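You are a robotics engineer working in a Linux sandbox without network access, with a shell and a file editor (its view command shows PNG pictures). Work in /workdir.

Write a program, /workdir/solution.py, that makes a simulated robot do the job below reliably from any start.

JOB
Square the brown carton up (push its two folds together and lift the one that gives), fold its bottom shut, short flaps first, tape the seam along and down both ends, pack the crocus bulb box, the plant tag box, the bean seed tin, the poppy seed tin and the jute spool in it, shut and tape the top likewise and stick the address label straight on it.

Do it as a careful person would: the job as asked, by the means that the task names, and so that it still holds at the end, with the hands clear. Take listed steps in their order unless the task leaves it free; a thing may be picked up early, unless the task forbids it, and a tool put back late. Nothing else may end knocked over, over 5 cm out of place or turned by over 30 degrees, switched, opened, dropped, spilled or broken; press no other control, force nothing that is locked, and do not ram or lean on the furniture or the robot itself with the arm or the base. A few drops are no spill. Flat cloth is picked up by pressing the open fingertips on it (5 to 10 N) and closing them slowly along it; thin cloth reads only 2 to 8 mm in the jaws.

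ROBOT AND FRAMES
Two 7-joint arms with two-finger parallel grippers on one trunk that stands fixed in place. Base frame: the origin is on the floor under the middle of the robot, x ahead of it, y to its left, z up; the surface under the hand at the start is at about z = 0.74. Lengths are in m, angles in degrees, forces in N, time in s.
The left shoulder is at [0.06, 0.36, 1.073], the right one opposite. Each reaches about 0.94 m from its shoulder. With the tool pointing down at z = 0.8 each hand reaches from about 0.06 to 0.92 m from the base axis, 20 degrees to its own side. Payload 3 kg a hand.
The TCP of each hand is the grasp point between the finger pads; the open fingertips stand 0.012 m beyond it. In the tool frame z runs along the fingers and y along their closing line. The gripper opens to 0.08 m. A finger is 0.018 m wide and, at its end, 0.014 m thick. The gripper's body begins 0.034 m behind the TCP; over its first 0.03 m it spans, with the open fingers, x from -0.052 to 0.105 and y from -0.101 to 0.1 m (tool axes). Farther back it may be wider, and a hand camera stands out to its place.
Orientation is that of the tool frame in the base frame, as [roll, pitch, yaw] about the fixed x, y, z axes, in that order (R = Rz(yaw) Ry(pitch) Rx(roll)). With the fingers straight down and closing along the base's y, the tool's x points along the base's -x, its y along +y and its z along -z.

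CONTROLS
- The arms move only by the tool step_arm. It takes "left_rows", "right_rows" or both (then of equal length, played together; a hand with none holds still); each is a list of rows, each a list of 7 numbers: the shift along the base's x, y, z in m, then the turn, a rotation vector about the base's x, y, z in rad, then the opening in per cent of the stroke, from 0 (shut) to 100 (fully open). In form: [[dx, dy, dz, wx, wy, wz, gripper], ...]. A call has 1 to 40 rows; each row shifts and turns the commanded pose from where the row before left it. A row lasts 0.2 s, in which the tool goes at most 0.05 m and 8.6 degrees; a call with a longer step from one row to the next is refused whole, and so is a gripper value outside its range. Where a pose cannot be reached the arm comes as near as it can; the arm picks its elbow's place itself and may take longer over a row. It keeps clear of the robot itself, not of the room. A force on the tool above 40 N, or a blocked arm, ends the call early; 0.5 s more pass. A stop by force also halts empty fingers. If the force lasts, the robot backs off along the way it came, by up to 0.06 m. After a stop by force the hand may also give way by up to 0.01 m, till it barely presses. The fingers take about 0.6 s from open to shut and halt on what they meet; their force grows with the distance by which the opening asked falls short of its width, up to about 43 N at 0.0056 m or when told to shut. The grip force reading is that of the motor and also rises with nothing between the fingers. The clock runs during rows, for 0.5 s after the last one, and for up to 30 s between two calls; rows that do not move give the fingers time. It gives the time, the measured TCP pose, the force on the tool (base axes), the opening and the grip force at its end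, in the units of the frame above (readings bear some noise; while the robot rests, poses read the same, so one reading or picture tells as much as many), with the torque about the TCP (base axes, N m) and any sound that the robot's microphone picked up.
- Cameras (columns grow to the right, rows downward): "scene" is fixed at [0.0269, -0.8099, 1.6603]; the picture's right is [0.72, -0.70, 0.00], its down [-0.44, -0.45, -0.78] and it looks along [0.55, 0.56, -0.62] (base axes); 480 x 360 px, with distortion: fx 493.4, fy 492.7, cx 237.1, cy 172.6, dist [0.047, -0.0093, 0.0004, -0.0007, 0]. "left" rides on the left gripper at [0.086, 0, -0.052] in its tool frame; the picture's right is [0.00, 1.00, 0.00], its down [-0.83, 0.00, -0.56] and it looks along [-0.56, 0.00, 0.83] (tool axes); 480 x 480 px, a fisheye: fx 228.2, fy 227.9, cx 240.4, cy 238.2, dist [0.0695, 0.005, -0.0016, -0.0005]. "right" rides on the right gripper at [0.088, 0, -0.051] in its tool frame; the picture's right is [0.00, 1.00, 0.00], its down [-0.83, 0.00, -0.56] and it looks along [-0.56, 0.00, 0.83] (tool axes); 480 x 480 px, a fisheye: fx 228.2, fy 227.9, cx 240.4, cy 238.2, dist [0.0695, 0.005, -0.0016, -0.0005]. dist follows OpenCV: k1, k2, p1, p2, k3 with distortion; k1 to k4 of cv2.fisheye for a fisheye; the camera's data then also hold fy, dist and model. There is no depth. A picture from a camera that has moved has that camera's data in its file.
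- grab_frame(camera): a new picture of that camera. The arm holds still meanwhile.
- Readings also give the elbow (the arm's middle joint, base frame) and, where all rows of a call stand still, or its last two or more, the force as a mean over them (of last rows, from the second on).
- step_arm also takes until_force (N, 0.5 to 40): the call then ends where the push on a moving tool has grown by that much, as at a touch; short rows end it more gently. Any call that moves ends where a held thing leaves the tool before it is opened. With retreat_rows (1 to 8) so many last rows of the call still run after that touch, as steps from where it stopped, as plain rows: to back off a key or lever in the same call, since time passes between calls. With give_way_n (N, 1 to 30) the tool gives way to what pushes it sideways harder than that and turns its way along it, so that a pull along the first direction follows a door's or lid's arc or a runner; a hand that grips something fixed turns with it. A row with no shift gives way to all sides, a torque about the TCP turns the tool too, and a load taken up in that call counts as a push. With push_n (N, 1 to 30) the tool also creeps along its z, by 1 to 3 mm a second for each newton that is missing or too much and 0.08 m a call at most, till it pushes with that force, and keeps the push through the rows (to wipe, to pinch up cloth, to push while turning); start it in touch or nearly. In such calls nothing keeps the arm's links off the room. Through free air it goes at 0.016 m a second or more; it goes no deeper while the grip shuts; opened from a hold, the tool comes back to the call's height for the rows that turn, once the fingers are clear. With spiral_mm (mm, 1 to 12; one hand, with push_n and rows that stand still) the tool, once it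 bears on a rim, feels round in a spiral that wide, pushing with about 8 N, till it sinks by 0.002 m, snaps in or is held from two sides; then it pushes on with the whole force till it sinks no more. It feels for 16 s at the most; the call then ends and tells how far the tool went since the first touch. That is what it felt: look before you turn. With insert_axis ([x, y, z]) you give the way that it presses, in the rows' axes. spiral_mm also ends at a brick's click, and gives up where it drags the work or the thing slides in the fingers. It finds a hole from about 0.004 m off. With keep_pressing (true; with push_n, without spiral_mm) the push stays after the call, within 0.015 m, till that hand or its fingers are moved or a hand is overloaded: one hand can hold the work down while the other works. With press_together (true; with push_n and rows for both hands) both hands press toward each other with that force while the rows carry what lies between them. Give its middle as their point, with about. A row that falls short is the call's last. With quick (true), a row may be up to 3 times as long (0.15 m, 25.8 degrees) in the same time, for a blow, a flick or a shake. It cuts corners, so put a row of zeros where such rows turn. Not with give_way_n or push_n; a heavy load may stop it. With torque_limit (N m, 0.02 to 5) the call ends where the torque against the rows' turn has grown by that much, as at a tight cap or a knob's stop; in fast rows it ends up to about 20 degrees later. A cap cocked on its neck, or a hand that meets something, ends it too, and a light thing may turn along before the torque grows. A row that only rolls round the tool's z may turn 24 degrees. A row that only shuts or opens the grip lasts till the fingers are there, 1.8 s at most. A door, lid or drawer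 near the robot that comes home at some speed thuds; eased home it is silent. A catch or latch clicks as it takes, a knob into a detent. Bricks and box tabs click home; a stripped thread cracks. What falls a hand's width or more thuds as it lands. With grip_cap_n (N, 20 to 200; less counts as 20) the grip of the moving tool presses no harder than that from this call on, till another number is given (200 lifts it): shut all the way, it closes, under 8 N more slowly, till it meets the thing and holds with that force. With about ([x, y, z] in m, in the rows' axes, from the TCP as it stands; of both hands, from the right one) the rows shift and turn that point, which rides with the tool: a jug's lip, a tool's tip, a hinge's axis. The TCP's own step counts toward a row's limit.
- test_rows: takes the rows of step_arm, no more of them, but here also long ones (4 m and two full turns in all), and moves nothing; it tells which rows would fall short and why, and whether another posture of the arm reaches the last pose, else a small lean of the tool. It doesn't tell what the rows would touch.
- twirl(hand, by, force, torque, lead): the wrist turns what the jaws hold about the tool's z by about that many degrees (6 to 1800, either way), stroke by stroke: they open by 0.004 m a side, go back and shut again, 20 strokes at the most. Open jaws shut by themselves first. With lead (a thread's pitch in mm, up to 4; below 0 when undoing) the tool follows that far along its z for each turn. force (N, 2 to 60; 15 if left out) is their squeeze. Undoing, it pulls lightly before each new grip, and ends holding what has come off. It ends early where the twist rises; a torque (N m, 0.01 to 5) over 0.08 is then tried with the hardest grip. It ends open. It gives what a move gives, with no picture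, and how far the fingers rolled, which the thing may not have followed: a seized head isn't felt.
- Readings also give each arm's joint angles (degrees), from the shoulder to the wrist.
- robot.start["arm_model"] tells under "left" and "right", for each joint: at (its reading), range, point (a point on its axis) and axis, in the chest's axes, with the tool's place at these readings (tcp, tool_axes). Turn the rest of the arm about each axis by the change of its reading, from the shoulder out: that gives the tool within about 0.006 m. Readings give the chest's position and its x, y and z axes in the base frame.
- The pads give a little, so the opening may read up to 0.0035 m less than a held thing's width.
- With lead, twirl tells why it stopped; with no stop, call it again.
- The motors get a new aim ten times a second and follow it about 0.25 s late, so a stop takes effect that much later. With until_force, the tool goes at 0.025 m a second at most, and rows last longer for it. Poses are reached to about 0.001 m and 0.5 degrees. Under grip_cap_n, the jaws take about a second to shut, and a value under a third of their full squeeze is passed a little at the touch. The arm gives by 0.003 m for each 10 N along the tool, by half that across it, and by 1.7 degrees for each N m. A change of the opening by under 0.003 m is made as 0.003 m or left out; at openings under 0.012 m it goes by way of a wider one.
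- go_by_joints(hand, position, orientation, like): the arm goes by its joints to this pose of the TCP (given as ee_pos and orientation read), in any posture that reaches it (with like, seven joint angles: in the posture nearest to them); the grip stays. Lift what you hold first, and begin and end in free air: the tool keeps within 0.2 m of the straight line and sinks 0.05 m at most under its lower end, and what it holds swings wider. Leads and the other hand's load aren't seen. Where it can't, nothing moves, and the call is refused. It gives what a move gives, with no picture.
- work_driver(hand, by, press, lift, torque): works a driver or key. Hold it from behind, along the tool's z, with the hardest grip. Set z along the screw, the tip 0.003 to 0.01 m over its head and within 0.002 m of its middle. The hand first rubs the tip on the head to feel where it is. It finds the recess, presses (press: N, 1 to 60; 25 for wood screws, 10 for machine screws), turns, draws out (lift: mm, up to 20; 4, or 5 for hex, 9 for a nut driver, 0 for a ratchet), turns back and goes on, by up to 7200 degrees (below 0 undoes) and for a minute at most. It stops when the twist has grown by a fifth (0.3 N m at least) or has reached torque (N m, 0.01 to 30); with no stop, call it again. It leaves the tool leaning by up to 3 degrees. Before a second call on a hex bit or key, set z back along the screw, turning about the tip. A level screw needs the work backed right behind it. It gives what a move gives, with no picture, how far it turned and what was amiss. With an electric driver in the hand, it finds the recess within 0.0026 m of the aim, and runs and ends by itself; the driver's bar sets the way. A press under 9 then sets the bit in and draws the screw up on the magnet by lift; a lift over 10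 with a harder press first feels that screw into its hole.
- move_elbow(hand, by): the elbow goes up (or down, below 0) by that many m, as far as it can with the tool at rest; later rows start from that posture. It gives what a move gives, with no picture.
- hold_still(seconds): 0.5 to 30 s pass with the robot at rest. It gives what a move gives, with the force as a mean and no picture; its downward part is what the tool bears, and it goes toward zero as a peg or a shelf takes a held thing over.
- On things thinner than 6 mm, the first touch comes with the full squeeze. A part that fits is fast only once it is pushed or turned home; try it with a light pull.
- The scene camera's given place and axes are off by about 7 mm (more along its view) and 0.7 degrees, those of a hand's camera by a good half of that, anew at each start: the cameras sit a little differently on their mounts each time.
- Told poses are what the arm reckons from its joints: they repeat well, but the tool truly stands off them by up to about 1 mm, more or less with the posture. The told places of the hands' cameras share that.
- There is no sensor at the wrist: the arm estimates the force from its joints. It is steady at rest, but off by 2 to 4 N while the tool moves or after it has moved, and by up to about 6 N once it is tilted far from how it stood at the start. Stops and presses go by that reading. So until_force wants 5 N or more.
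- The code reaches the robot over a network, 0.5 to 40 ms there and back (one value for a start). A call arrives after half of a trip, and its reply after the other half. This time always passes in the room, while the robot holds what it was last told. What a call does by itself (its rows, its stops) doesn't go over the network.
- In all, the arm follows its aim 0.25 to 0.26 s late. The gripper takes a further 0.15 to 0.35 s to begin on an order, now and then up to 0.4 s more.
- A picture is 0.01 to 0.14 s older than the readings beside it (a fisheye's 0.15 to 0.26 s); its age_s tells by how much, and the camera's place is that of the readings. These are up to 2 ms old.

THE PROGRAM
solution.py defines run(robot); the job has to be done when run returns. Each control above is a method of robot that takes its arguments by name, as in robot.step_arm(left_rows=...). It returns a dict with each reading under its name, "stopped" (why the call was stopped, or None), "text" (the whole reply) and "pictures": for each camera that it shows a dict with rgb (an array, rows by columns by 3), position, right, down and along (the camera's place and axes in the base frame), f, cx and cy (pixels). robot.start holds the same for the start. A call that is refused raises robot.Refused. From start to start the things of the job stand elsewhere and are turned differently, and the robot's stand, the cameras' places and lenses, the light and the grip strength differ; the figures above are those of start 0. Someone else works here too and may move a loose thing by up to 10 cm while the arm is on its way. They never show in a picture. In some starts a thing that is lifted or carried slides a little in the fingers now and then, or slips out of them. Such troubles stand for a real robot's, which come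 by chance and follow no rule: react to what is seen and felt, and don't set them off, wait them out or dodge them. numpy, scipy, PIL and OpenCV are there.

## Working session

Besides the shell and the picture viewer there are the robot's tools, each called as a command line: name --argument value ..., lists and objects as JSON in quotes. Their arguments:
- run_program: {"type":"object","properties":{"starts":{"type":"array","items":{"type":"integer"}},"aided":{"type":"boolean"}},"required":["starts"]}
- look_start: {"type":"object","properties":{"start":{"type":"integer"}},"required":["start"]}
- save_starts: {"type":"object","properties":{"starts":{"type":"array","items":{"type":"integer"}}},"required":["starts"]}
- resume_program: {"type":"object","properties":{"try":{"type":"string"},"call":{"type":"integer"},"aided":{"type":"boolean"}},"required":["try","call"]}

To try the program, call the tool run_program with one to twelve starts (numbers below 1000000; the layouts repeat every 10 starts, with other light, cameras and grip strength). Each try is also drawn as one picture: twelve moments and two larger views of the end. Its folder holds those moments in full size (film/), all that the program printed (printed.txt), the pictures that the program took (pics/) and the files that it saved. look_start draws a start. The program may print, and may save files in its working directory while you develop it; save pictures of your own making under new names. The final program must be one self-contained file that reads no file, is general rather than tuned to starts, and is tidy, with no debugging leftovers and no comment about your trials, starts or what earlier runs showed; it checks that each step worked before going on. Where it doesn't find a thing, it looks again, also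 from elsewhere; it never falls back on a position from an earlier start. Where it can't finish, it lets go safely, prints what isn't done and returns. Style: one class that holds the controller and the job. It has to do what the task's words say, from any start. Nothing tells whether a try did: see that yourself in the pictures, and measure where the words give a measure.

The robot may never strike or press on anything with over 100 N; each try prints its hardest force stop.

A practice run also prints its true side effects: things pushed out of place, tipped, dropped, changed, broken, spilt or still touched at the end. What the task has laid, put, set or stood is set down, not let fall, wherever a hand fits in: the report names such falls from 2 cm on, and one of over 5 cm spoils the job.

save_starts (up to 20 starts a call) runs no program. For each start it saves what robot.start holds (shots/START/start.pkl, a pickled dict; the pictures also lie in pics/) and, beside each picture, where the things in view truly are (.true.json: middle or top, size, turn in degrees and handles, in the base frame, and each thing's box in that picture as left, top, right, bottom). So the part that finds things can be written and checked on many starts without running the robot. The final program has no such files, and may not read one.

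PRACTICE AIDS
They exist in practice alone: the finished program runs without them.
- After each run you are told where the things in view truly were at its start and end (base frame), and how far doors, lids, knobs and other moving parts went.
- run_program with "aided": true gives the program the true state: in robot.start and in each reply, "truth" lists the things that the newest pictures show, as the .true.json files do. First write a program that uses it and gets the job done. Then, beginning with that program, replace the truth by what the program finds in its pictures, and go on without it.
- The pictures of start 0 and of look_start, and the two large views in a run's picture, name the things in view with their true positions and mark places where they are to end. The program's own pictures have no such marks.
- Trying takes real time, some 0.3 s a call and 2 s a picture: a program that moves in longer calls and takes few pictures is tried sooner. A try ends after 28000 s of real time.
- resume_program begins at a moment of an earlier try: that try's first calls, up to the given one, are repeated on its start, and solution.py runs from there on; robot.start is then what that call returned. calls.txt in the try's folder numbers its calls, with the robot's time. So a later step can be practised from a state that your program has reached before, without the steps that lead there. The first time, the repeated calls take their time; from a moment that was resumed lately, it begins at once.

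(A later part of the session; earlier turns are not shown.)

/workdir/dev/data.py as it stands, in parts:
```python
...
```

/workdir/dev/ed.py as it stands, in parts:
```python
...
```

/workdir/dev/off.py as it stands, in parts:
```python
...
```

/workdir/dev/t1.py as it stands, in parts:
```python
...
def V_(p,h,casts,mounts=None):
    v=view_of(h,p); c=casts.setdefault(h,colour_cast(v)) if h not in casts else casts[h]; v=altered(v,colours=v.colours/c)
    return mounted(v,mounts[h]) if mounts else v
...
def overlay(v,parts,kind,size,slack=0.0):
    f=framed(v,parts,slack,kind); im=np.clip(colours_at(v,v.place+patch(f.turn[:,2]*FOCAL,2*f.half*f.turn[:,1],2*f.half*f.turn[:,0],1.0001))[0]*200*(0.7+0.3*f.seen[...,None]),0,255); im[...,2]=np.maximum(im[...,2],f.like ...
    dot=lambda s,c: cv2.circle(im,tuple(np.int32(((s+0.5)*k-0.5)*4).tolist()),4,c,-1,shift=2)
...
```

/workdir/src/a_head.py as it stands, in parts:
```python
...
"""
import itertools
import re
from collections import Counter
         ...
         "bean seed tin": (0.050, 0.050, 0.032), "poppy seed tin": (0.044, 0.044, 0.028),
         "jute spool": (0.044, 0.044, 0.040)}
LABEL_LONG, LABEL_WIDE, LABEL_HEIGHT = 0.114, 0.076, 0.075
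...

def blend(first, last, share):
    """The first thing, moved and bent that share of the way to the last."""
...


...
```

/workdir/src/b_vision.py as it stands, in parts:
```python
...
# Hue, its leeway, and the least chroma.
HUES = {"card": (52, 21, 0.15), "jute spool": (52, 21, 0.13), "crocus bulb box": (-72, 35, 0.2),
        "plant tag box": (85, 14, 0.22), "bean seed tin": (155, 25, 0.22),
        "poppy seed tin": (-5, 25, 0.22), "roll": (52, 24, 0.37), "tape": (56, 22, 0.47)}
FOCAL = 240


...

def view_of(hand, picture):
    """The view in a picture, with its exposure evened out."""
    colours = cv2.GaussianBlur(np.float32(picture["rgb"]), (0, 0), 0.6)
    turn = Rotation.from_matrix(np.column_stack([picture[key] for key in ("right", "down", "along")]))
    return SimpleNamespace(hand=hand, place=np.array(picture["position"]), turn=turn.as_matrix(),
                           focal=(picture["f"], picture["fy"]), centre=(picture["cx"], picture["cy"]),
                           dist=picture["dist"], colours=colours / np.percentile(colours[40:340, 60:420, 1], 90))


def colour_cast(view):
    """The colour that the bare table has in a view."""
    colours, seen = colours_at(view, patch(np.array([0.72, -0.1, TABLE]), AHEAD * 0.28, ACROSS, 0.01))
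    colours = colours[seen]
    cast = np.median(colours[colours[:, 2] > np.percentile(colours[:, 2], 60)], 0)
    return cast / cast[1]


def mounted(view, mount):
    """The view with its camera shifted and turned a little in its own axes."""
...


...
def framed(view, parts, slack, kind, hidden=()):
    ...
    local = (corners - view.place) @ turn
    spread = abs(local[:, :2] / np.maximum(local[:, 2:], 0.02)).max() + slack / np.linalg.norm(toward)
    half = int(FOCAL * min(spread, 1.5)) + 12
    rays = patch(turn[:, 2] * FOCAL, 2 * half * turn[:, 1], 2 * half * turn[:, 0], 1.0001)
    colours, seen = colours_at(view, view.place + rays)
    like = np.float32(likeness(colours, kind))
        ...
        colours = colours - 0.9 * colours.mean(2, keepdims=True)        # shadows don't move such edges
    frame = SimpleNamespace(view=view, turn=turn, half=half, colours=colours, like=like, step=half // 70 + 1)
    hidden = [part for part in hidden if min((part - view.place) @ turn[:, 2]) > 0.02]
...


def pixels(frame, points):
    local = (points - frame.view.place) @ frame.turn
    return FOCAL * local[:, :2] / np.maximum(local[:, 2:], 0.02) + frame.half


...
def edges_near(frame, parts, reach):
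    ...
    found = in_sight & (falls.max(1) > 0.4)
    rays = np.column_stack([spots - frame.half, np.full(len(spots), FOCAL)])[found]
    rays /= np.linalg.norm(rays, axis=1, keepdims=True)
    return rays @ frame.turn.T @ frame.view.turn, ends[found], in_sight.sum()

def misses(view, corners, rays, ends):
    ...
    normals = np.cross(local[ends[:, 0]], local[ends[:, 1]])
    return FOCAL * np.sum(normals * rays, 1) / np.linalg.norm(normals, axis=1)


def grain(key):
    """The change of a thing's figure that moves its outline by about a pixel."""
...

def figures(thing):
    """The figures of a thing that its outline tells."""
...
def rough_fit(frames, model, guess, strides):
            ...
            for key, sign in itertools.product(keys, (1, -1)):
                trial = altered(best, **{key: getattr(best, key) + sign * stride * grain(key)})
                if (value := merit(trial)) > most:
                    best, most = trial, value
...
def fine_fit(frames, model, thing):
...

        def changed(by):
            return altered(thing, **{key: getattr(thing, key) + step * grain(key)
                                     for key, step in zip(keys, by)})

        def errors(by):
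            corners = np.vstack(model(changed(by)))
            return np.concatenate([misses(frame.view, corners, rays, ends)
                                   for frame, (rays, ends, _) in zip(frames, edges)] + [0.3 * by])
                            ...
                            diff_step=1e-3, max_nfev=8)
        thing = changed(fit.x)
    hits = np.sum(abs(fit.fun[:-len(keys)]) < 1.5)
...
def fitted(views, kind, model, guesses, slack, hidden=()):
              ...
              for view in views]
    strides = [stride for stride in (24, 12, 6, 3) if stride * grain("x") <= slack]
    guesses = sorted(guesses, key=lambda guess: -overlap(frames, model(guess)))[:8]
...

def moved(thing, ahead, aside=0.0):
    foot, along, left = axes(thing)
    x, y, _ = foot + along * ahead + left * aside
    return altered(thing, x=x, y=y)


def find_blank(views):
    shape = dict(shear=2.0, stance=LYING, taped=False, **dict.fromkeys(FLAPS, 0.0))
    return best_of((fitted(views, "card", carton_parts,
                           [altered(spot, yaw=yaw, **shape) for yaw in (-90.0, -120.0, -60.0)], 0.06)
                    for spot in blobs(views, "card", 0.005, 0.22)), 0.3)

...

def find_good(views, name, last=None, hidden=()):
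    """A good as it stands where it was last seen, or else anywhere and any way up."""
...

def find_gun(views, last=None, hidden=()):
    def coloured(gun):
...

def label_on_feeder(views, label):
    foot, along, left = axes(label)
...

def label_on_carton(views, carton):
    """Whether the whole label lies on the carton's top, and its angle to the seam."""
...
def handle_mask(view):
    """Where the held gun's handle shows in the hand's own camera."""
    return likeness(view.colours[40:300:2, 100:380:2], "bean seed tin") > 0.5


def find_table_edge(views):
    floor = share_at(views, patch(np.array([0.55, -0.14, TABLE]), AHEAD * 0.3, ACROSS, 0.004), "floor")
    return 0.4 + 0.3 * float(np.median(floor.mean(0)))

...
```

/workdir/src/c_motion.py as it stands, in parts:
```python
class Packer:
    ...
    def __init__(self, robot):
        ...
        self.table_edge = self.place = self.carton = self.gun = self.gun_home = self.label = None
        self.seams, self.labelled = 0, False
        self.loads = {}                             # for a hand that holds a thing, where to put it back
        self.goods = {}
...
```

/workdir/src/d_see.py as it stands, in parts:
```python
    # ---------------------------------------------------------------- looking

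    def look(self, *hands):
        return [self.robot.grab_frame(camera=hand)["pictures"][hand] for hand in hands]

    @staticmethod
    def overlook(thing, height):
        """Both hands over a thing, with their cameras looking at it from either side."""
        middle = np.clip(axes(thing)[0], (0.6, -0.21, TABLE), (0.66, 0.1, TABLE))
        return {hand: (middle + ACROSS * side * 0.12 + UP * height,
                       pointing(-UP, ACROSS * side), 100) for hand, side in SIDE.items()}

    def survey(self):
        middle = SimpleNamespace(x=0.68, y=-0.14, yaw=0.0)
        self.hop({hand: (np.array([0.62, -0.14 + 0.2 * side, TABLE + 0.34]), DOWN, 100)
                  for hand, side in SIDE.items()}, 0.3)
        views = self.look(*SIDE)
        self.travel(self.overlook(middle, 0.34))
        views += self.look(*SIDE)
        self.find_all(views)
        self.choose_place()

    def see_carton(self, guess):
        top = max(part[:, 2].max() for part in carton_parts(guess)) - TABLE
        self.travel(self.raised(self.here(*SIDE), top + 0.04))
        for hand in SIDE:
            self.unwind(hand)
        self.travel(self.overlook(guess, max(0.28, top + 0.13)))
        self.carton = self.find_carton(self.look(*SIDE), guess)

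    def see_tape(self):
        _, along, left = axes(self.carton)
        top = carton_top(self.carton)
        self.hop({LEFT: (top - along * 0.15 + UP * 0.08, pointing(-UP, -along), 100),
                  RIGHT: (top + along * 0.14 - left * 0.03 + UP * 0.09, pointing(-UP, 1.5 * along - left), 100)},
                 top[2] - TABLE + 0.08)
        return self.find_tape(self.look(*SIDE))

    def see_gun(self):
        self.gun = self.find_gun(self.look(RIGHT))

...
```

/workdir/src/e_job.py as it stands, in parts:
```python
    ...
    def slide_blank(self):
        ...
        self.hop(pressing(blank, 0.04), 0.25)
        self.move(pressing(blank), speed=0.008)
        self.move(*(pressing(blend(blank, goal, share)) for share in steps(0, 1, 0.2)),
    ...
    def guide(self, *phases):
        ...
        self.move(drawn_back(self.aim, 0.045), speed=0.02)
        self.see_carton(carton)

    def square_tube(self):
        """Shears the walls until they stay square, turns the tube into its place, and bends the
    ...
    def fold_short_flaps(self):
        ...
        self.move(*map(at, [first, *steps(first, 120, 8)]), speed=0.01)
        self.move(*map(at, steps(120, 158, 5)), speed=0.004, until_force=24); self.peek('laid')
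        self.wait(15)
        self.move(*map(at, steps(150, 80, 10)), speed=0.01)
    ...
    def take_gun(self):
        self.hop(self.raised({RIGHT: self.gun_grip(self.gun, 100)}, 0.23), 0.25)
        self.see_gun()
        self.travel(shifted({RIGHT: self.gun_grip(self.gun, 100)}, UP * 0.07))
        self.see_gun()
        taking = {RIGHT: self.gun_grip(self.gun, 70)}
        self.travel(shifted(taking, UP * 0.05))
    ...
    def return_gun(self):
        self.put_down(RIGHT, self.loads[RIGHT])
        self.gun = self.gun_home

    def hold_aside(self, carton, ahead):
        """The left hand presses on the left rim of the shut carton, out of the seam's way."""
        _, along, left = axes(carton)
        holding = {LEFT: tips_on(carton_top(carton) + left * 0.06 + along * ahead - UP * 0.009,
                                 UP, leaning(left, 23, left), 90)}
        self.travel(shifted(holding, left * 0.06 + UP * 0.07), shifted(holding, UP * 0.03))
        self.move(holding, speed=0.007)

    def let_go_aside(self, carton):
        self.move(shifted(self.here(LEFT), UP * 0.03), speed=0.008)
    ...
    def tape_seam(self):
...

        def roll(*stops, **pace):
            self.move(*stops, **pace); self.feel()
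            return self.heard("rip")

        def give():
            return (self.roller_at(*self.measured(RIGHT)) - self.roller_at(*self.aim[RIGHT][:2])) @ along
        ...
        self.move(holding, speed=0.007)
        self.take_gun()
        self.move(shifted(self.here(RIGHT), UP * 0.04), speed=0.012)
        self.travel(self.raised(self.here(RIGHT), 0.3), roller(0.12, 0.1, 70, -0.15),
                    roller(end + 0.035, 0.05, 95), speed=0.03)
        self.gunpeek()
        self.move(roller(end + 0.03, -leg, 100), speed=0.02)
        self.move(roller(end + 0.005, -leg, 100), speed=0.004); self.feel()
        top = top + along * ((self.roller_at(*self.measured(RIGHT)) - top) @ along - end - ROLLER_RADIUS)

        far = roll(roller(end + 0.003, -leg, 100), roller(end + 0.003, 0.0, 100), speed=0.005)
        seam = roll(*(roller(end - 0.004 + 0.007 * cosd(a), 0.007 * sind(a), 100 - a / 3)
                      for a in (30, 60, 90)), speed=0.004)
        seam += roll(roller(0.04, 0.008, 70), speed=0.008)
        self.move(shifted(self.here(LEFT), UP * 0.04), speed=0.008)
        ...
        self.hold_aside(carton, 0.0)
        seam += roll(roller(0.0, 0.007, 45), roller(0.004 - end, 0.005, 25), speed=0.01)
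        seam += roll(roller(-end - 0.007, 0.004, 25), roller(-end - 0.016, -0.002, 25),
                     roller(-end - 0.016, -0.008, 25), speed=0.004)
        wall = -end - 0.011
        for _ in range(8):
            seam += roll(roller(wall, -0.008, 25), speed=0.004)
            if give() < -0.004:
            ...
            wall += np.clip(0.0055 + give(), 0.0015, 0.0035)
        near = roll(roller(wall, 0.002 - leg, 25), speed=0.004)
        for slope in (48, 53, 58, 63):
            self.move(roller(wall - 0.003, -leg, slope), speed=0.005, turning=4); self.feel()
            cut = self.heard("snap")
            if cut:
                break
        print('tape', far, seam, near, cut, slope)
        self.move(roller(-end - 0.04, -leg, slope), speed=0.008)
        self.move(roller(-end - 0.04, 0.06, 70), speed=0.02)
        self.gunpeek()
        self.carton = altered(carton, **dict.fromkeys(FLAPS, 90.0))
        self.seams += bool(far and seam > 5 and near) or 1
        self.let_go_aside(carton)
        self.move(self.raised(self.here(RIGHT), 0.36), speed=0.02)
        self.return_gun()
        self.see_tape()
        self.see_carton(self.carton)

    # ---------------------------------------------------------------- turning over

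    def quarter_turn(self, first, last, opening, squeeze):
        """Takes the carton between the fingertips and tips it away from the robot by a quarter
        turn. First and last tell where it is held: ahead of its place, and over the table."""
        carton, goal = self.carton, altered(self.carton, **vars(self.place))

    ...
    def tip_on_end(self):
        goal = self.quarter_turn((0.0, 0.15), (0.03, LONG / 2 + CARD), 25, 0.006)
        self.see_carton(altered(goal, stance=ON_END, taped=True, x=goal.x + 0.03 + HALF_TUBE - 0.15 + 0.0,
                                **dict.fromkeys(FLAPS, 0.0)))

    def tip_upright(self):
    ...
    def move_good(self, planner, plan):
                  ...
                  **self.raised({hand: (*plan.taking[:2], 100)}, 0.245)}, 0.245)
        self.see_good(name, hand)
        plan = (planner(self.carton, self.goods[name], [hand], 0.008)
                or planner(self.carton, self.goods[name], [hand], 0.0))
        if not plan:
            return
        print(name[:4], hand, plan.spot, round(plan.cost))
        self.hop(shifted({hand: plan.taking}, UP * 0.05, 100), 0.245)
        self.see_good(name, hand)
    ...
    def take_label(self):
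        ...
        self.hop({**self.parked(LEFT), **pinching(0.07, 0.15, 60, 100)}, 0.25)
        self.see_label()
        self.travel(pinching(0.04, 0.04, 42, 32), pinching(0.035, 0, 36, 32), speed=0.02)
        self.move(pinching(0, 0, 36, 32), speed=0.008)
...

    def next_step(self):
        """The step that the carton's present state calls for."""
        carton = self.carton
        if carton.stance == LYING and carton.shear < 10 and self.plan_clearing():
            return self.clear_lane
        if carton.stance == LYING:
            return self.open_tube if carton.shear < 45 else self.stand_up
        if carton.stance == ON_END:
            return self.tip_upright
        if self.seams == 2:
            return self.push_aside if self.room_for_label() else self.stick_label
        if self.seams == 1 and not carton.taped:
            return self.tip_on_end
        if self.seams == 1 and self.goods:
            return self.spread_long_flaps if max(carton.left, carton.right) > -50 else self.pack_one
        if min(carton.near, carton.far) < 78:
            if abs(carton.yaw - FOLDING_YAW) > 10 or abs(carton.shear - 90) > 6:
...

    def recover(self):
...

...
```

View /workdir/v/m.png

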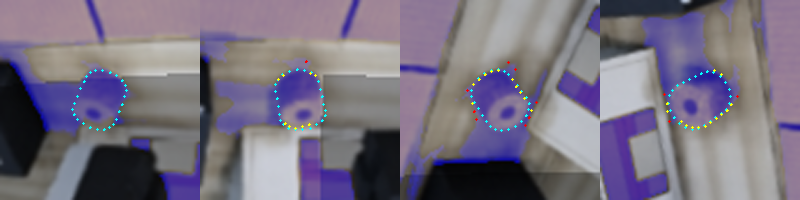

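```bash
cd /workdir/dev; cat > t3.py <<'E'
from t1 import *
import off
C={r:calib(r) for r in RUNS}
for th in (0.13,0.16,0.19,0.22):
    off.HUES['jute spool']=(52,21,th); o=[]; o2=[]
    for run in RUNS:
        a,V,mounts,casts,b,b2=C[run]; t=altered(tthing(a['T']['jute spool']),size=GOODS['jute spool'],axis=2)
        o.append(err(fitted(V,'jute spool',good_parts,[altered(t,x=t.x+.006)],0.02,carton_parts(b2)),t,'xy').replace(' m0',' '))
        for d in looks(run,'good'):
            if d['name']=='jute spool':
                p=d['views'][0]; t=d['good']; o2.append(err(fitted([V_(p,hand_of(p,a),casts,mounts)],'jute spool',good_parts,[altered(t,x=t.x+.004)],0.012),t,'xy').replace(' m0',' '))
    print(th,' | '.join(o),'\n   close',' | '.join(o2))
o=[]
for run in RUNS:
    a,V,mounts,casts,b,b2=C[run]
    for d in looks(run,'good'):
        if d['name']!='jute spool':
            p=d['views'][0]; t=d['good']; o.append(d['name'][:2]+err(fitted([V_(p,hand_of(p,a),casts,mounts)],d['name'],good_parts,[altered(t,x=t.x+.004)],0.012),t,('x','y','yaw')[:2+(t.axis is None)]).replace(' m0',' '))
print(' | '.join(o))
E
python3 -W ignore t3.py
```

```text
0.13 -3,-1 .95 | -3,-2 .93 | -1,-1 .92 | -2,1 m1.00 | -2,-1 .50 | -2,-0 .95 | -2,0 m1.00 | -2,-0 .91 | -1,0 .96 | -2,-2 .83 
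   close -1,-0 .68 | -2,-0 .74 | -5,-0 .66 | -5,-4 .82 | -4,-3 .49 | -5,-4 .80 | -4,-3 .47 | -5,-4 .78 | -3,-3 .49 | -5,-5 .41 | -2,-4 .45 | -6,-3 .43 | -4,-2 .40 | -3,0 .84 | -4,-0 .60 | -3,-0 .89 | -4,-0 .47 | -3,-0 .86 | -4,-0 .55 | 2,-6 .93 | 5,2 .51
0.16 -3,-1 .95 | -3,-2 .87 | -1,-1 .96 | -2,1 .99 | -2,0 .86 | -2,-0 .82 | -3,0 .99 | -2,-0 .97 | -1,0 .86 | -3,-2 .77 
   close -1,-0 .91 | -2,-1 .95 | -5,-1 .58 | -5,-4 .86 | -4,-3 .47 | -5,-4 .86 | -4,-3 .47 | -5,-4 .86 | -3,-3 .44 | -4,-5 .39 | -2,-4 .43 | -6,-3 .36 | -4,-2 .36 | -3,0 .95 | -3,-0 .49 | -3,-0 .98 | -3,-0 .50 | -3,-0 .98 | -4,-1 .53 | 2,-6 .95 | 5,2 .46
0.19 -3,-1 .92 | -3,-2 .81 | -1,-1 .76 | -1,1 .79 | -2,0 .83 | -1,0 .79 | -3,0 .90 | -2,-1 .97 | -1,0 .71 | -3,-2 .77 
   close -1,-0 m1.00 | -1,-1 m1.00 | -1,-0 .48 | -5,-4 .96 | -4,-3 .49 | -5,-4 .92 | -4,-3 .48 | -5,-4 .92 | -3,-3 .42 | -4,-5 .32 | -2,-4 .41 | -6,-3 .31 | -4,-2 .35 | -3,0 m1.00 | -3,-1 .49 | -3,-0 m1.00 | -3,-0 .51 | -3,-0 m1.00 | -4,-1 .55 | 2,-6 .98 | 5,2 .38
0.22 -3,-1 .84 | -3,-2 .79 | -1,-1 .58 | -1,1 .66 | -1,-0 .70 | -1,0 .69 | -2,0 .63 | -1,-1 .73 | -1,1 .65 | -2,-2 .63 
   close -1,-0 m1.00 | -1,-1 .98 | -1,0 .50 | -5,-4 m1.00 | -4,-3 .50 | -5,-4 m1.00 | -4,-3 .46 | -5,-4 .98 | -3,-3 .45 | -4,-6 .30 | -2,-4 .40 | -6,-3 .29 | -4,-2 .32 | -3,0 m1.00 | -3,-1 .47 | -3,-0 .98 | -3,-0 .48 | -3,-0 m1.00 | -4,-1 .51 | 3,-6 .91 | 6,2 .36
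cr0,1,-0 m1.00 | pl1,-2,0 m1.00 | be0,-1 .72 | po-4,-2 m1.00 | po5,-0 m1.00 | cr0,-0,0 m1.00 | cr-1,1,0 .49 | pl1,-2,-0 .89 | pl-1,0,-0 .51 | be-0,-0 .66 | be1,1 .50 | po0,3 m1.00 | po1,1 .85 | po2,-1 m1.00 | po1,0 .60 | po7,-0 .40 | po9,2 .24 | cr-1,-1,1 m1.00 | cr-0,-0,1 .64 | pl-1,-1,-0 m1.00 | pl-2,-0,-0 .72 | be-1,-1 .71 | be-0,-0 .55 | po-0,-1 m1.00 | po0,-1 .95 | pl3,-0,-0 .98 | pl1,0,-0 .70 | be3,-1 .69 | be2,0 .47 | po3,-0 m1.00 | po1,0 .63 | cr-1,5,-0 .75 | cr-1,5,-0 .63 | cr-2,5,-0 .70 | cr-0,5,0 .62 | cr3,1,0 m1.00 | cr2,-1,0 m1.00 | cr-1,-0,0 m1.00 | cr-2,2,0 .50 | pl-1,-1,-0 .99 | pl-1,-0,0 .85 | be-1,-1 .69 | be0,1 .46 | po1,-0 m1.00 | po-0,1 .61 | po0,2 .33 | po1,8 .26 | cr-0,1,0 m1.00 | cr-1,1,0 .79 | pl-1,-1,-0 .96 | pl-2,1,0 .77 | po-1,1 m1.00 | po-1,1 .67 | be-1,-0 m1.00 | be-0,0 .74 | be-1,1 .72 | be-0,1 .50
```

```bash
cd /workdir/dev; python3 - <<'E'
from ed import *
sub('src/b_vision.py',('"jute spool": (52, 21, 0.13)','"jute spool": (52, 21, 0.16)'),
("FOCAL = 240\n",""),
("""    spread = abs(local[:, :2] / np.maximum(local[:, 2:], 0.02)).max() + slack / np.linalg.norm(toward)
    half = int(FOCAL * min(spread, 1.5)) + 12
    rays = patch(turn[:, 2] * FOCAL,""","""    spread = abs(local[:, :2] / np.maximum(local[:, 2:], 0.02)).max() + slack / np.linalg.norm(toward)
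    focal = min(240, 750 * np.linalg.norm(toward))
    half = int(focal * min(spread, 1.5)) + 12
    rays = patch(turn[:, 2] * focal,"""),
("SimpleNamespace(view=view, turn=turn, half=half, colours=colours, like=like, step=half // 70 + 1)","SimpleNamespace(view=view, turn=turn, focal=focal, half=half, step=half // 70 + 1,\n                            colours=colours, like=like)"),
("return FOCAL * local[:, :2]","return frame.focal * local[:, :2]"),
("np.full(len(spots), FOCAL)","np.full(len(spots), frame.focal)"),
("""    rays /= np.linalg.norm(rays, axis=1, keepdims=True)
""","""    rays *= frame.focal / np.linalg.norm(rays, axis=1, keepdims=True)
"""),
("return FOCAL * np.sum(normals * rays, 1)","return np.sum(normals * rays, 1)"),
)
between('src/b_vision.py','def find_good(','def find_gun(','''def find_good(views, name, hidden, last=None):
    """A good as and where it was last seen, or else anywhere and any way up."""
    masked = hidden if name == "jute spool" else ()
    if last and (found := best_of([fitted(views, name, good_parts, [last], 0.012, masked)], 0.6)):
        return found
    long, wide, high = GOODS[name]
    if name.endswith("box"):
        postures = [((long, high, wide), None), ((wide, high, long), None)]
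    else:
        postures = [((high, long, wide), 0)] * name.endswith("tin")
    found = []
    for spot in blobs(views, name, 0.7 * high, 0.025, hidden):
        for size, axis in [(GOODS[name], None if name.endswith("box") else 2), *postures]:
            guesses = [altered(spot, name=name, size=size, axis=axis, yaw=yaw)
                       for yaw in np.arange(0.0, 1 if axis == 2 else 180, 30)]
            good = fitted(views, name, good_parts, guesses, 0.02, masked)
            found.append(altered(good, match=good.match - 0.08 * (size != GOODS[name])))
    return best_of(found, 0.56)


''')
E
sed -i 's/f.turn\[:,2\]\*FOCAL/f.turn[:,2]*f.focal/' t1.py
cat > t3.py <<'E'
from t1 import *
o=[];o2=[]
for run in RUNS:
    a,V,mounts,casts,b,b2=calib(run); T=a['T']; hid=carton_parts(b2)+gun_parts(tgun(T)); t0=time.time()
    R={n:find_good(V,n,hid) for n in GOODS}
    print(run[9:],*[n[:2]+err(R[n],tthing(T[n]),('x','y','yaw')[:2+('box' in n)])+'!'*(bool(R[n]) and R[n].size!=GOODS[n]) for n in GOODS],'%.1fs'%(time.time()-t0))
    for d in looks(run):
        if d['kind']=='good':
            p=d['views'][0]; t=d['good']; W=[V_(p,hand_of(p,a),casts,mounts)]; r=find_good(W,d['name'],[],altered(t,x=t.x+.06))
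            if not r or np.hypot(r.x-t.x,r.y-t.y)>.005 or r.size!=GOODS[d['name']] or r.match<.7: o.append(run[9:]+d['name'][:2]+err(r,t,'xy')+'!'*(bool(r) and r.size!=GOODS[d['name']])+'(t%d)'%d['T'][d['name']]['tilt'])
        if d['kind']=='again':
            W=[V_(p,h,casts,mounts) for p,h in zip(d['views'],SIDE)]
            for n in GOODS:
                if n in d['fresh'] and d['fresh'][n]['tilt']>20: r=find_good(W,n,carton_parts(d['carton'])); o2.append(n[:2]+err(r,tthing(d['fresh'][n]),'xy')+str(r and r.axis))
print(' | '.join(o)); print(o2)
E
python3 -W ignore t3.py
```

```text
1 cr-0,-1,0 m0.95 pl1,-0,1 m0.96 be1,-1 m0.89 po-0,-0 m0.95 ju-3,-1 m0.95 6.9s
10 cr-0,-3,-1 m1.00 pl-1,-2,0 m0.91 be-1,-2 m0.78 po-2,-2 m0.98 ju-3,-2 m0.88 4.9s
12 cr0,0,0 m1.00 pl-0,-1,0 m0.86 be0,-1 m0.90 po0,1 m0.98 ju-1,-0 m0.95 4.7s
13 cr-1,-3,1 m0.99 pl-2,-2,-0 m0.99 be-1,-1 m1.00 po-1,-0 m1.00 ju-3,1 m1.00 6.2s
14 cr-0,-1,-0 m1.00 pl0,-1,0 m0.99 be2,2 m0.86 po1,-1 m1.00 ju-2,0 m0.87 8.0s
15 cr-0,-0,-0 m1.00 pl-0,0,-0 m0.99 be0,1 m1.00 po-0,2 m0.95 ju-2,-0 m0.82 6.0s
16 cr-1,-1,1 m1.00 pl1,-2,-0 m0.99 be1,-2 m0.77 po-0,-2 m1.00 ju-3,0 m0.99 6.7s
17 cr-1,-2,-0 m0.99 pl0,1,-1 m0.95 be-1,1 m0.74 po-1,-1 m0.99 ju-2,-0 m0.97 6.6s
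18 cr-1,-0,1 m0.98 pl-1,-0,-0 m0.93 be-0,1 m0.89 po-2,1 m0.94 ju-2,0 m0.87 5.7s
19 cr-2,1,0 m1.00 pl-3,-1,-0 m1.00 be-1,-1 m0.80 po-2,0 m1.00 ju-3,-2 m0.75 6.7s
1pl15,-8 m0.65(t0) | 10pl-7,2 m0.93(t0) | 10ju-5,1 m0.73(t0) | 10po1,1 m0.77!(t87) | 10poNONE(t87) | 13be-1,-1 m0.68(t0) | 13ju-5,-4 m0.85(t0) | 13ju122,232 m0.57(t0) | 13ju-5,-4 m0.85(t0) | 13ju122,232 m0.57(t0) | 13ju-5,-4 m0.85(t0) | 13juNONE(t0) | 16pl25,7 m0.63(t0) | 16pl23,7 m0.67(t0) | 16juNONE(t0) | 16ju-87,250 m0.65(t0) | 16juNONE(t0) | 16juNONE(t0) | 16cr-1,5 m1.00(t0) | 16cr-1,6 m0.91(t0) | 17cr-5,2 m0.86(t0) | 17po-1,0 m0.78!(t87) | 17po-6,-2 m0.75!(t87) | 17ju-4,0 m0.64(t0) | 17ju-5,0 m0.60(t0) | 17ju-5,-0 m0.67(t0) | 18ju2,-6 m1.00(t0) | 18ju5,1 m0.90(t0)
['po3,-2 m0.882', 'po-1,-0 m0.920', 'poNONENone', 'poNONENone', 'poNONENone']
```

```bash
cd /workdir/dev; cat > t3.py <<'E'
from t1 import *
ims=[]
for run,name,idx in (('073_start16','plant tag box',(0,1)),('073_start16','jute spool',(0,1)),('073_start13','jute spool',(1,)),('073_start10','poppy seed tin',(-1,))):
    a,V,mounts,casts,b,b2=calib(run); D=[d for d in looks(run,'good') if d['name']==name]
    for i in idx:
        d=D[i]; p=d['views'][0]; ims.append(overlay(V_(p,hand_of(p,a),casts,mounts),good_parts(d['good']),name,230,0.02))
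for run in RUNS:
    for d in looks(run,'again'):
        e=d['fresh'].get('poppy seed tin')
        if e and e['tilt']>20 and len(ims)<8:
            print(run,np.round(e['centre'],3),round(e['tilt']),round(d['carton'].x,2),round(d['carton'].y,2))
            if e['tilt']<120 and run!='073_start10' and len(ims)<8:
                a,V,mounts,casts,b,b2=calib(run); ims+=[overlay(V_(p,h,casts,mounts),good_parts(altered(tthing(e),size=GOODS['poppy seed tin'],axis=2)),'poppy seed tin',230,0.04) for p,h in zip(d['views'],SIDE)]
ims+=[ims[0]*0]*2
save([ims[:4],ims[4:8]])
E
python3 -W ignore t3.py
```

```text
073_start10 [0.768 0.089 0.762] 87 0.64 -0.14
073_start17 [0.733 0.099 0.762] 87 0.64 -0.14
```

View /workdir/v/m.png

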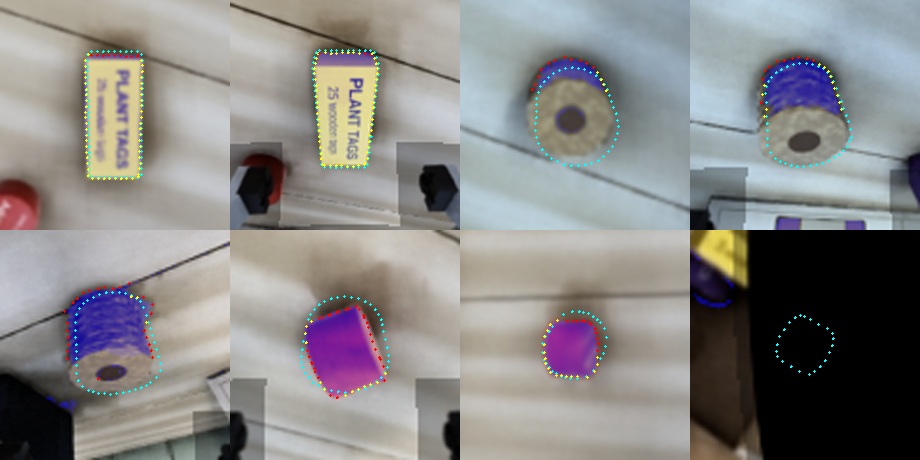

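```bash
cd /workdir/dev; python3 - <<'E'
from ed import *
between('src/b_vision.py','def view_of(','def mounted(','''def view_of(hand, picture):
    turn = Rotation.from_matrix(np.column_stack([picture[key] for key in ("right", "down", "along")]))
    return SimpleNamespace(hand=hand, place=np.array(picture["position"]), turn=turn.as_matrix(),
                           focal=(picture["f"], picture["fy"]), centre=(picture["cx"], picture["cy"]),
                           dist=picture["dist"], colours=cv2.GaussianBlur(np.float32(picture["rgb"]), (0, 0), 0.6))


def balanced(view):
    """The view with its colours scaled so that the bare table is white."""
    points = patch(np.array([0.73, -0.12, TABLE]), AHEAD * 0.3, ACROSS * 1.1, 0.006)
    colours, seen = colours_at(view, points)
    colours, nearness = colours[seen], np.linalg.norm(points[seen] - view.place, axis=1) ** -3
    picks = colours[np.searchsorted(np.cumsum(nearness), np.linspace(0, 0.999, 999) * nearness.sum())]
    white = np.median(picks[picks[:, 2] >= np.percentile(picks[:, 2], 70)], 0)
    return altered(view, colours=view.colours / white)


''')
E
python3 - <<'E'
s=open('t1.py').read()
s=s.replace("v=view_of(h,p); c=casts.setdefault(h,colour_cast(v)) if h not in casts else casts[h]; v=altered(v,colours=v.colours/c)","v=balanced(view_of(h,p))")
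open('t1.py','w').write(s)
E
cat > t3.py <<'E'
from t1 import *
o=[];o2=[]
for run in RUNS:
    a,V,mounts,casts,b,b2=calib(run); T=a['T']; hid=carton_parts(b2)+gun_parts(tgun(T)); t0=time.time()
    R={n:find_good(V,n,hid) for n in GOODS}; g=find_gun(V,None,carton_parts(b2)); f=find_feeder(V)
    print(run[9:],*[n[:2]+err(R[n],tthing(T[n]),('x','y','yaw')[:2+('box' in n)])+'!'*(bool(R[n]) and R[n].size!=GOODS[n]) for n in GOODS],'G',err(g,tgun(T)),'F',err(f,tthing(T['address label'],90)),'E%.3f'%find_table_edge(V),'%.1fs'%(time.time()-t0))
    for d in looks(run):
        if d['kind']=='good':
            p=d['views'][0]; t=d['good']; W=[V_(p,hand_of(p,a),casts,mounts)]; r=find_good(W,d['name'],[],altered(t,x=t.x+.06))
            if not r or np.hypot(r.x-t.x,r.y-t.y)>.007 or r.size!=GOODS[d['name']] or r.match<.65: o.append(run[9:]+d['name'][:2]+err(r,t,'xy')+'!'*(bool(r) and r.size!=GOODS[d['name']])+'(t%d)'%d['T'][d['name']]['tilt'])
print(' | '.join(o))
E
python3 -W ignore t3.py
```

```text
1 cr-0,-1,0 m0.95 pl1,-0,1 m0.96 be1,0 m0.86 po-0,-0 m0.97 ju-3,-1 m0.92 G 1,2,-0 m0.86 F -1,1,0 m0.97 E0.519 8.3s
10 cr-0,-3,-1 m1.00 pl-1,-1,-0 m0.90 be-1,-2 m0.77 po-2,-2 m0.98 ju-3,-2 m0.88 G -0,0,0 m0.82 F -4,-1,0 m0.95 E0.516 7.0s
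12 cr0,0,1 m1.00 pl-0,-1,1 m0.88 be0,-1 m0.90 po0,1 m0.98 ju-1,-1 m0.92 G -1,2,-1 m0.84 F -3,-1,-0 m0.77 E0.520 7.4s
13 cr-1,-3,0 m0.99 pl-2,-2,-0 m0.99 be-1,-1 m1.00 po-1,-0 m1.00 ju-3,1 m1.00 G 3,1,1 m0.84 F 0,1,1 m0.96 E0.519 7.9s
14 cr-0,-2,-0 m1.00 pl0,-1,0 m0.99 be2,2 m0.84 po1,-1 m1.00 ju-2,0 m0.84 G 1,3,0 m0.86 F -1,0,-0 m0.98 E0.517 9.9s
15 cr-0,-0,-0 m1.00 pl-1,0,-0 m0.98 be0,1 m1.00 po-0,2 m0.97 ju-2,-0 m0.82 G -1,1,-0 m0.94 F -4,-0,1 m0.91 E0.518 7.0s
16 cr-1,-1,1 m1.00 pl1,-2,0 m0.99 be1,-2 m0.77 po-0,-2 m1.00 ju-3,0 m0.99 G -2,2,-0 m0.93 F -3,0,-1 m0.99 E0.506 10.3s
17 cr-1,-2,-0 m0.99 pl0,1,-1 m0.93 be-1,1 m0.74 po-1,-1 m0.99 ju-2,-0 m0.97 G 1,-2,-0 m0.88 F -2,-1,-0 m0.98 E0.511 7.5s
18 cr-1,-1,1 m0.98 pl-1,-0,0 m0.94 be-1,1 m0.89 po-2,1 m0.94 ju-2,0 m0.90 G 0,3,1 m0.89 F -3,2,0 m0.80 E0.565 6.6s
19 cr-2,1,1 m1.00 pl-3,-1,-0 m1.00 be-1,-1 m0.81 po-2,-0 m1.00 ju-2,-2 m0.79 G -0,2,1 m0.88 F -1,0,1 m0.82 E0.516 7.3s
1pl15,-8 m0.65(t0) | 10pl-7,2 m0.93(t0) | 10po1,1 m0.85!(t87) | 10poNONE(t87) | 13juNONE(t0) | 13ju-5,-3 m0.57(t0) | 13ju-16,5 m0.59(t0) | 16pl25,7 m0.63(t0) | 16pl23,7 m0.67(t0) | 17po-1,0 m0.73!(t87) | 17po-6,-2 m0.72!(t87)
```

```bash
cd /workdir/dev; python3 - <<'E'
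from ed import *
sub('src/b_vision.py',
("""                trial = altered(best, **{key: getattr(best, key) + sign * stride * grain(key)})
""","""                trial = nudged(best, {key: sign * stride})
"""),
("""        def changed(by):
            return altered(thing, **{key: getattr(thing, key) + step * grain(key)
                                     for key, step in zip(keys, by)})

        def errors(by):
            corners = np.vstack(model(changed(by)))
""","""        def errors(by):
            corners = np.vstack(model(nudged(thing, dict(zip(keys, by)))))
"""),
("thing = changed(fit.x)","thing = nudged(thing, dict(zip(keys, fit.x)))"),
('stride * grain("x") <= slack','stride * GRAIN <= slack'),
('''def moved(thing, ahead, aside=0.0):
    foot, along, left = axes(thing)
    x, y, _ = foot + along * ahead + left * aside
    return altered(thing, x=x, y=y)


''',''),
('''"tape": (56, 22, 0.47)}
''','''"tape": (56, 22, 0.47)}
GRAIN = 0.0015                                  # about what a pixel covers on the table
'''),
("[last], 0.012, masked)], 0.6)):","[last], 0.012, masked)], 0.5)):"))
between('src/b_vision.py','def grain(key):','def figures(','''def nudged(thing, by):
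    """The thing with its figures changed by so many degrees, or grains along its own axes."""
    thing = moved(thing, by.get("x", 0) * GRAIN, by.get("y", 0) * GRAIN)
    return altered(thing, **{key: getattr(thing, key) + by[key] for key in by if key not in ("x", "y")})


''')
sub('src/a_head.py',('''def blend(first''','''def moved(thing, ahead, aside=0.0):
    foot, along, left = axes(thing)
    x, y, _ = foot + along * ahead + left * aside
    return altered(thing, x=x, y=y)


def apart(first, second):
    return np.hypot(first.x - second.x, first.y - second.y)


def blend(first'''))
open('/workdir/src/d_see.py','w').write('''    # ---------------------------------------------------------------- looking

    def look(self, *hands):
        pictures = {hand: self.robot.grab_frame(camera=hand)["pictures"][hand] for hand in hands}
        return [balanced(mounted(view_of(hand, pictures[hand]), self.mounts[hand])) for hand in hands]

    @staticmethod
    def overlook(thing, height):
        """Both hands over a thing, with their cameras looking at it from either side."""
        middle = np.clip(axes(thing)[0], (0.6, -0.21, TABLE), (0.66, 0.1, TABLE))
        return {hand: (middle + ACROSS * side * 0.12 + UP * height,
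                       pointing(-UP, ACROSS * side), 100) for hand, side in SIDE.items()}

    def look_out(self, places):
        self.hop({hand: (np.array([*place, TABLE + 0.34]), DOWN, 100)
                  for hand, place in zip(SIDE, places)}, 0.3)
        return self.look(*SIDE)

    def seek(self, what, views, find):
        """Finds a thing in these views, or else looks for it from one place after another."""
        lookouts = iter(LOOKOUTS)
        while not (thing := find(views)):
            places = next(lookouts, None)
            if not places:
                raise RuntimeError(f"the {what} is nowhere to be seen")
            views = self.look_out(places)
        return thing

    def survey(self):
        """Finds the flat carton, calibrates the cameras on it, and finds all else."""
        self.mounts = {hand: np.zeros(6) for hand in SIDE}
        views = self.look_out(LOOKOUTS[0])
        blank = self.seek("carton", views, find_blank)
        for height in (0.34, 0.2):
            self.travel(self.overlook(blank, height))
            views += self.look(*SIDE)
        blank = self.seek("carton", views, find_blank)
        self.mounts, blank = calibration(views, blank)
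        views = [mounted(view, self.mounts[view.hand]) for view in views]
        self.table_edge = find_table_edge(views)
        self.see_things(views[:4], blank, GOODS)
        self.choose_place()
        self.carton = blank

    def see_things(self, views, carton, names):
        """Finds the gun, the label feeder and these goods, of which some may be in the carton."""
        hidden = carton_parts(carton)
        self.gun = self.seek("tape gun", views, lambda views: find_gun(views, hidden))
        self.label = self.seek("label feeder", views, find_feeder)
        hidden += gun_parts(self.gun)
        for name in list(names):
            self.goods[name] = self.seek(name, views, lambda views: (
                find_good(views, name, hidden) or carton.taped and find_packed(views, name, carton)))
            if spot := getattr(self.goods[name], "spot", None):
                self.spots[spot].append(self.goods.pop(name))

    def see_carton(self, guess, doubted=False):
        """Looks at the carton from over it, and notes how it stands and how its flaps are."""
        top = max(part[:, 2].max() for part in carton_parts(guess)) - TABLE
        top = max(top, 0.26 * doubted)
        self.travel(self.raised(self.here(*SIDE), top + 0.04))
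        for hand in SIDE:
            self.unwind(hand)
        self.travel(self.overlook(guess, np.clip(top + 0.13, 0.28, 0.42)))
        views = self.look(*SIDE)
        self.carton = guess
        self.carton = self.seek("carton", views, lambda views: find_carton(views, guess, doubted))
        return views

    def see_tape(self):
        """Whether tape runs along the seam and down both ends."""
        carton = self.carton
        _, along, left = axes(carton)
        top = carton_top(carton)
        self.hop({LEFT: (top - along * 0.15 + UP * 0.08, pointing(-UP, -along), 100),
                  RIGHT: (top + along * 0.14 - left * 0.03 + UP * 0.09, pointing(-UP, 1.5 * along - left), 100)},
                 top[2] - TABLE + 0.08)
        return all(min(tape_shares(view, carton, -SIDE[view.hand])) > 0.65 for view in self.look(*SIDE))

    def see_near(self, what, hand, find):
        """Finds a thing that the hand is about to take, in that hand's view."""
        thing = find(self.look(hand))
        if not thing:
            raise RuntimeError(f"the {what} is no longer where it was")
        return thing

''')
sub('src/b_vision.py',("def find_gun(views, last=None, hidden=()):","def find_gun(views, hidden, last=None):"),
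('''def find_gun(''','''def find_packed(views, name, carton):
    """A good that shows inside the open carton, with the spot that it is nearest to."""
    foot, along, left = axes(carton)
    floor = patch(foot + UP * 0.03, along * (LONG - 0.02), left * (WIDE - 0.02))
    score = cv2.blur(np.max([share_at([view], floor, name) for view in views], 0), (7, 7))
    if score.max() < 0.4:
        return None
    offset = floor[np.unravel_index(score.argmax(), score.shape)] - foot
    spots = {"near": -along * 0.7, "far": along * 0.7, "left": left, "right": -left}
    return SimpleNamespace(name=name, size=GOODS[name], axis=None if name.endswith("box") else 2,
                           spot=max(spots, key=lambda spot: spots[spot] @ offset))


def find_gun('''))
sub('src/c_motion.py',("        self.seams, self.labelled = 0, False\n","        self.seams, self.labelled = 0, False\n"),)
sub('src/e_job.py',
("""        self.move(*map(at, steps(120, 158, 5)), speed=0.004, until_force=24); self.peek('laid')
""","""        self.move(*map(at, steps(120, 158, 5)), speed=0.004, until_force=24)
"""),
("""        self.hop(self.raised({RIGHT: self.gun_grip(self.gun, 100)}, 0.23), 0.25)
        self.see_gun()
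        self.travel(shifted({RIGHT: self.gun_grip(self.gun, 100)}, UP * 0.07))
        self.see_gun()
        taking""","""        self.hop(self.raised({RIGHT: self.gun_grip(moved(self.gun, 0.03), 100)}, 0.2), 0.25)
        self.gun = self.see_near("tape gun", RIGHT, lambda views: find_gun(views, (), self.gun))
        self.gun_home = self.gun_home or self.gun
        taking"""),
("""        self.put_down(RIGHT, self.loads[RIGHT])
        self.gun = self.gun_home
""","""        self.put_down(RIGHT, self.loads[RIGHT])
        self.gun = self.see_near("tape gun", RIGHT, lambda views: find_gun(views, (), self.gun_home))

    def gun_astray(self):
        gun, home = self.gun, self.gun_home
        return home and not gun.flipped and (apart(gun, home) > 0.025 or abs(wrap(gun.yaw - home.yaw)) > 15)

    def tidy_gun(self):
        self.travel(self.parked(LEFT))
        self.take_gun()
        self.return_gun()
"""),
("""        def roll(*stops, **pace):
            self.move(*stops, **pace); self.feel()
            return self.heard("rip")

""",""),
("""        self.take_gun()
        self.move(shifted(self.here(RIGHT), UP * 0.04), speed=0.012)
""","""        self.take_gun()
        gripped = handle_mask(*self.look(RIGHT))
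        self.move(shifted(self.here(RIGHT), UP * 0.04), speed=0.012)
"""),
("""        self.gunpeek()
        self.move(roller(end + 0.03, -leg, 100), speed=0.02)
        self.move(roller(end + 0.005, -leg, 100), speed=0.004); self.feel()
""","""        if alike(gripped, handle_mask(*self.look(RIGHT))) < 0.7:
            raise RuntimeError("the tape gun has slid in the fingers")
        self.move(roller(end + 0.03, -leg, 100), speed=0.02)
        self.move(roller(end + 0.005, -leg, 100), speed=0.004)
"""),
("far = roll(","self.move("),("seam = roll(*(roller(end - 0.004 + 0.007 * cosd(a), 0.007 * sind(a), 100 - a / 3)\n                      for","self.move(*(roller(end - 0.004 + 0.007 * cosd(a), 0.007 * sind(a), 100 - a / 3)\n                    for"),
("seam += roll(roller(0.04","self.move(roller(0.04"),("seam += roll(roller(0.0,","self.move(roller(0.0,"),
("seam += roll(roller(-end - 0.007, 0.004, 25), roller(-end - 0.016, -0.002, 25),\n                     roller","self.move(roller(-end - 0.007, 0.004, 25), roller(-end - 0.016, -0.002, 25),\n                  roller"),
("seam += roll(roller(wall","self.move(roller(wall"),("near = roll(","self.move("),
("""speed=0.005, turning=4); self.feel()
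            cut = self.heard("snap")
            if cut:
                break
        print('tape', far, seam, near, cut, slope)
""","""speed=0.005, turning=4)
            if self.heard("snap"):
                break
"""),
("""        self.gunpeek()
        self.carton = altered(carton, **dict.fromkeys(FLAPS, 90.0))
        self.seams += bool(far and seam > 5 and near) or 1
""","""        self.carton = altered(carton, **dict.fromkeys(FLAPS, 90.0))
"""),
("""        self.return_gun()
        self.see_tape()
        self.see_carton(self.carton)
""","""        self.return_gun()
        self.see_carton(self.carton, doubted=True)

    def check_seam(self):
        if self.see_tape():
            self.seams += 1
        else:
            self.see_carton(self.carton)
            self.tape_seam()
"""),
("""        self.see_carton(altered(goal, stance=ON_END, taped=True, x=goal.x + 0.03 + HALF_TUBE - 0.15 + 0.0,
                                **dict.fromkeys(FLAPS, 0.0)))
""","""        self.see_carton(altered(goal, stance=ON_END, taped=True, shear=90.0, **dict.fromkeys(FLAPS, 0.0)))
"""),
("""        self.see_good(name, hand)
        plan = (planner""","""        hidden = carton_parts(self.carton)
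        self.goods[name] = self.see_near(name, hand, lambda views: find_good(views, name, hidden, plan.good))
        plan = (planner"""),
("""        print(name[:4], hand, plan.spot, round(plan.cost))
""",""),
("""        self.see_good(name, hand)
        shift = axes(self.goods[name])[0] - axes(plan.good)[0]
        if np.linalg.norm(shift) > 0.01:
            return
""","""        good = fitted(self.look(hand), name, good_parts, [plan.good], 0.012)
        if good.match < 0.35 or apart(good, plan.good) > 0.01:
            return
        shift = axes(good)[0] - axes(plan.good)[0]
"""),
("""        self.see_label()
""","""        self.label = self.see_near("label", RIGHT, lambda views: find_label(views, self.label))
"""),
("""        self.see_carton(carton)
        for opening, ahead""","""        whole, _ = label_on_carton(self.see_carton(carton), self.carton)
        if not whole:
            raise RuntimeError("the label is not on the carton")
        top = carton_top(self.carton)
        for opening, ahead"""),
("""        self.see_carton(carton)
        self.labelled = True
""","""        whole, askew = label_on_carton(self.see_carton(carton), self.carton)
        self.labelled = whole and abs(askew) < 8
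"""))
between('src/e_job.py','    def next_step(self):',None,'''    def next_step(self):
        """The step that the carton's present state calls for, or None when the job is done."""
        carton = self.carton
        if not carton:
            return self.survey
        if carton.stance == LYING and carton.shear < 10 and self.plan_clearing():
            return self.clear_lane
        if carton.stance == LYING:
            return self.open_tube if carton.shear < 45 else self.stand_up
        if self.gun_astray():
            return self.tidy_gun
        if carton.stance == ON_END:
            return self.tip_upright
        if self.seams == 2:
            return None if self.labelled else self.push_aside if self.room_for_label() else self.stick_label
        if self.seams == 1 and not carton.taped:
            return self.tip_on_end
        if self.seams == 1 and self.goods:
            return self.spread_long_flaps if max(carton.left, carton.right) > -50 else self.pack_one
        if min(carton.near, carton.far) < 75:
            if abs(carton.yaw - FOLDING_YAW) > 10 or abs(carton.shear - 90) > 6:
                return self.turn_for_folding if self.seams else self.square_tube
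            return self.fold_short_flaps
        least = min(carton.left, carton.right)
        if least < 28:
            return self.raise_long_flaps if least < -20 else self.fold_long_flaps
        return self.tape_seam if least < 80 else self.check_seam

    def let_go(self):
        for hand in (RIGHT, LEFT):
            self.withdraw(hand)

    def recover(self):
        """After a mishap: frees the hands, and finds out how everything stands."""
        self.let_go()
        if self.carton:
            views = self.see_carton(self.carton, doubted=True)
            self.see_things(views + self.look_out(LOOKOUTS[0]), self.carton, self.goods)

    def undone(self):
        tasks = [("folding and taping the bottom", self.seams > 0),
                 *((f"packing the {name}", self.seams > 0 and name not in self.goods) for name in GOODS),
                 ("shutting and taping the top", self.seams > 1),
                 ("sticking the label on straight", self.labelled)]
        return [task for task, done in tasks if not done]

    def work(self):
        """Takes step after step till the job is done, or till one has been tried too often."""
        tries, mishap = Counter(), None
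        while step := self.recover if mishap else self.next_step():
            stage = (step.__name__, self.seams, len(self.goods))
            tries[stage] += 1
            if tries[stage] > 7:
                break
            try:
                step()
                mishap = None
            except (RuntimeError, self.robot.Refused) as error:
                mishap = error
                print(f"{step.__name__.replace('_', ' ')}: {mishap}")
        if step:
            with contextlib.suppress(RuntimeError, self.robot.Refused):
                self.let_go()
            print("Not done: " + "; ".join(self.undone() or ["putting the tape gun back"]))


def run(robot):
    Packer(robot).work()
''')
sub('src/a_head.py',("import itertools\n","import contextlib\nimport itertools\n"))
between('src/b_vision.py','def label_on_feeder(','def label_on_carton(','''def find_label(views, last):
    """The label, if it still lies on its feeder."""
    label = find_feeder(views, last)
    if label:
        foot, along, left = axes(label)
        middle = foot + along * 0.02 + UP * LABEL_HEIGHT
        if share_at(views, patch(middle, along * 0.06, left * 0.06), "white").mean() > 0.4:
            return label
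    return None


''')
sub('src/b_vision.py',('''"bean seed tin") > 0.5
''','''"bean seed tin") > 0.5


def alike(first, second):
    return np.sum(first & second) / max(np.sum(first | second), 1)
'''))
E
cat conf.py; cat > t4.py <<'E'
from t1 import *
import collections
G=collections.defaultdict(list)
for run in RUNS[::3]+RUNS[8:9]:
    a,V,mounts,casts,b,b2=calib(run)
    for d in looks(run,'carton'):
        W=[V_(p,h,casts,mounts) for p,h in zip(d['views'],SIDE)]; g,t=d['guess'],d['carton']
        k=(g.stance,g.taped,round(g.shear/30)*30,round(g.near/30)*30,round(g.left/20)*20)
        if len(G[k])>=4: continue
        t0=time.time(); c=find_carton(W,g,True)
        if not c: print(run,d['call'],'NONE'); continue
        G[k].append([(getattr(c,q)-getattr(t,q))*(1000 if q in 'xy' else 1) for q in ('x','y','yaw','shear',*FLAPS)]+[100*(1-c.match),time.time()-t0,c.stance!=g.stance])
for k,v in G.items(): print(k,len(v),np.max(np.abs(v),0).round().astype(int))
E
python3 -W ignore t4.py
```

```text
EDGE8 = (0.753, -0.151)
STEPS = 'survey open_tube stand_up square_tube fold_short_flaps fold_long_flaps tape_seam tip_on_end tip_upright spread_long_flaps raise_long_flaps pack_one stick_label turn_for_folding clear_lane push_aside'.split()
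def PATCH(p):
    pass
Still running in the background as job /tmp/bash_jobs.1000/761dd056f888 (pid 10628).
```

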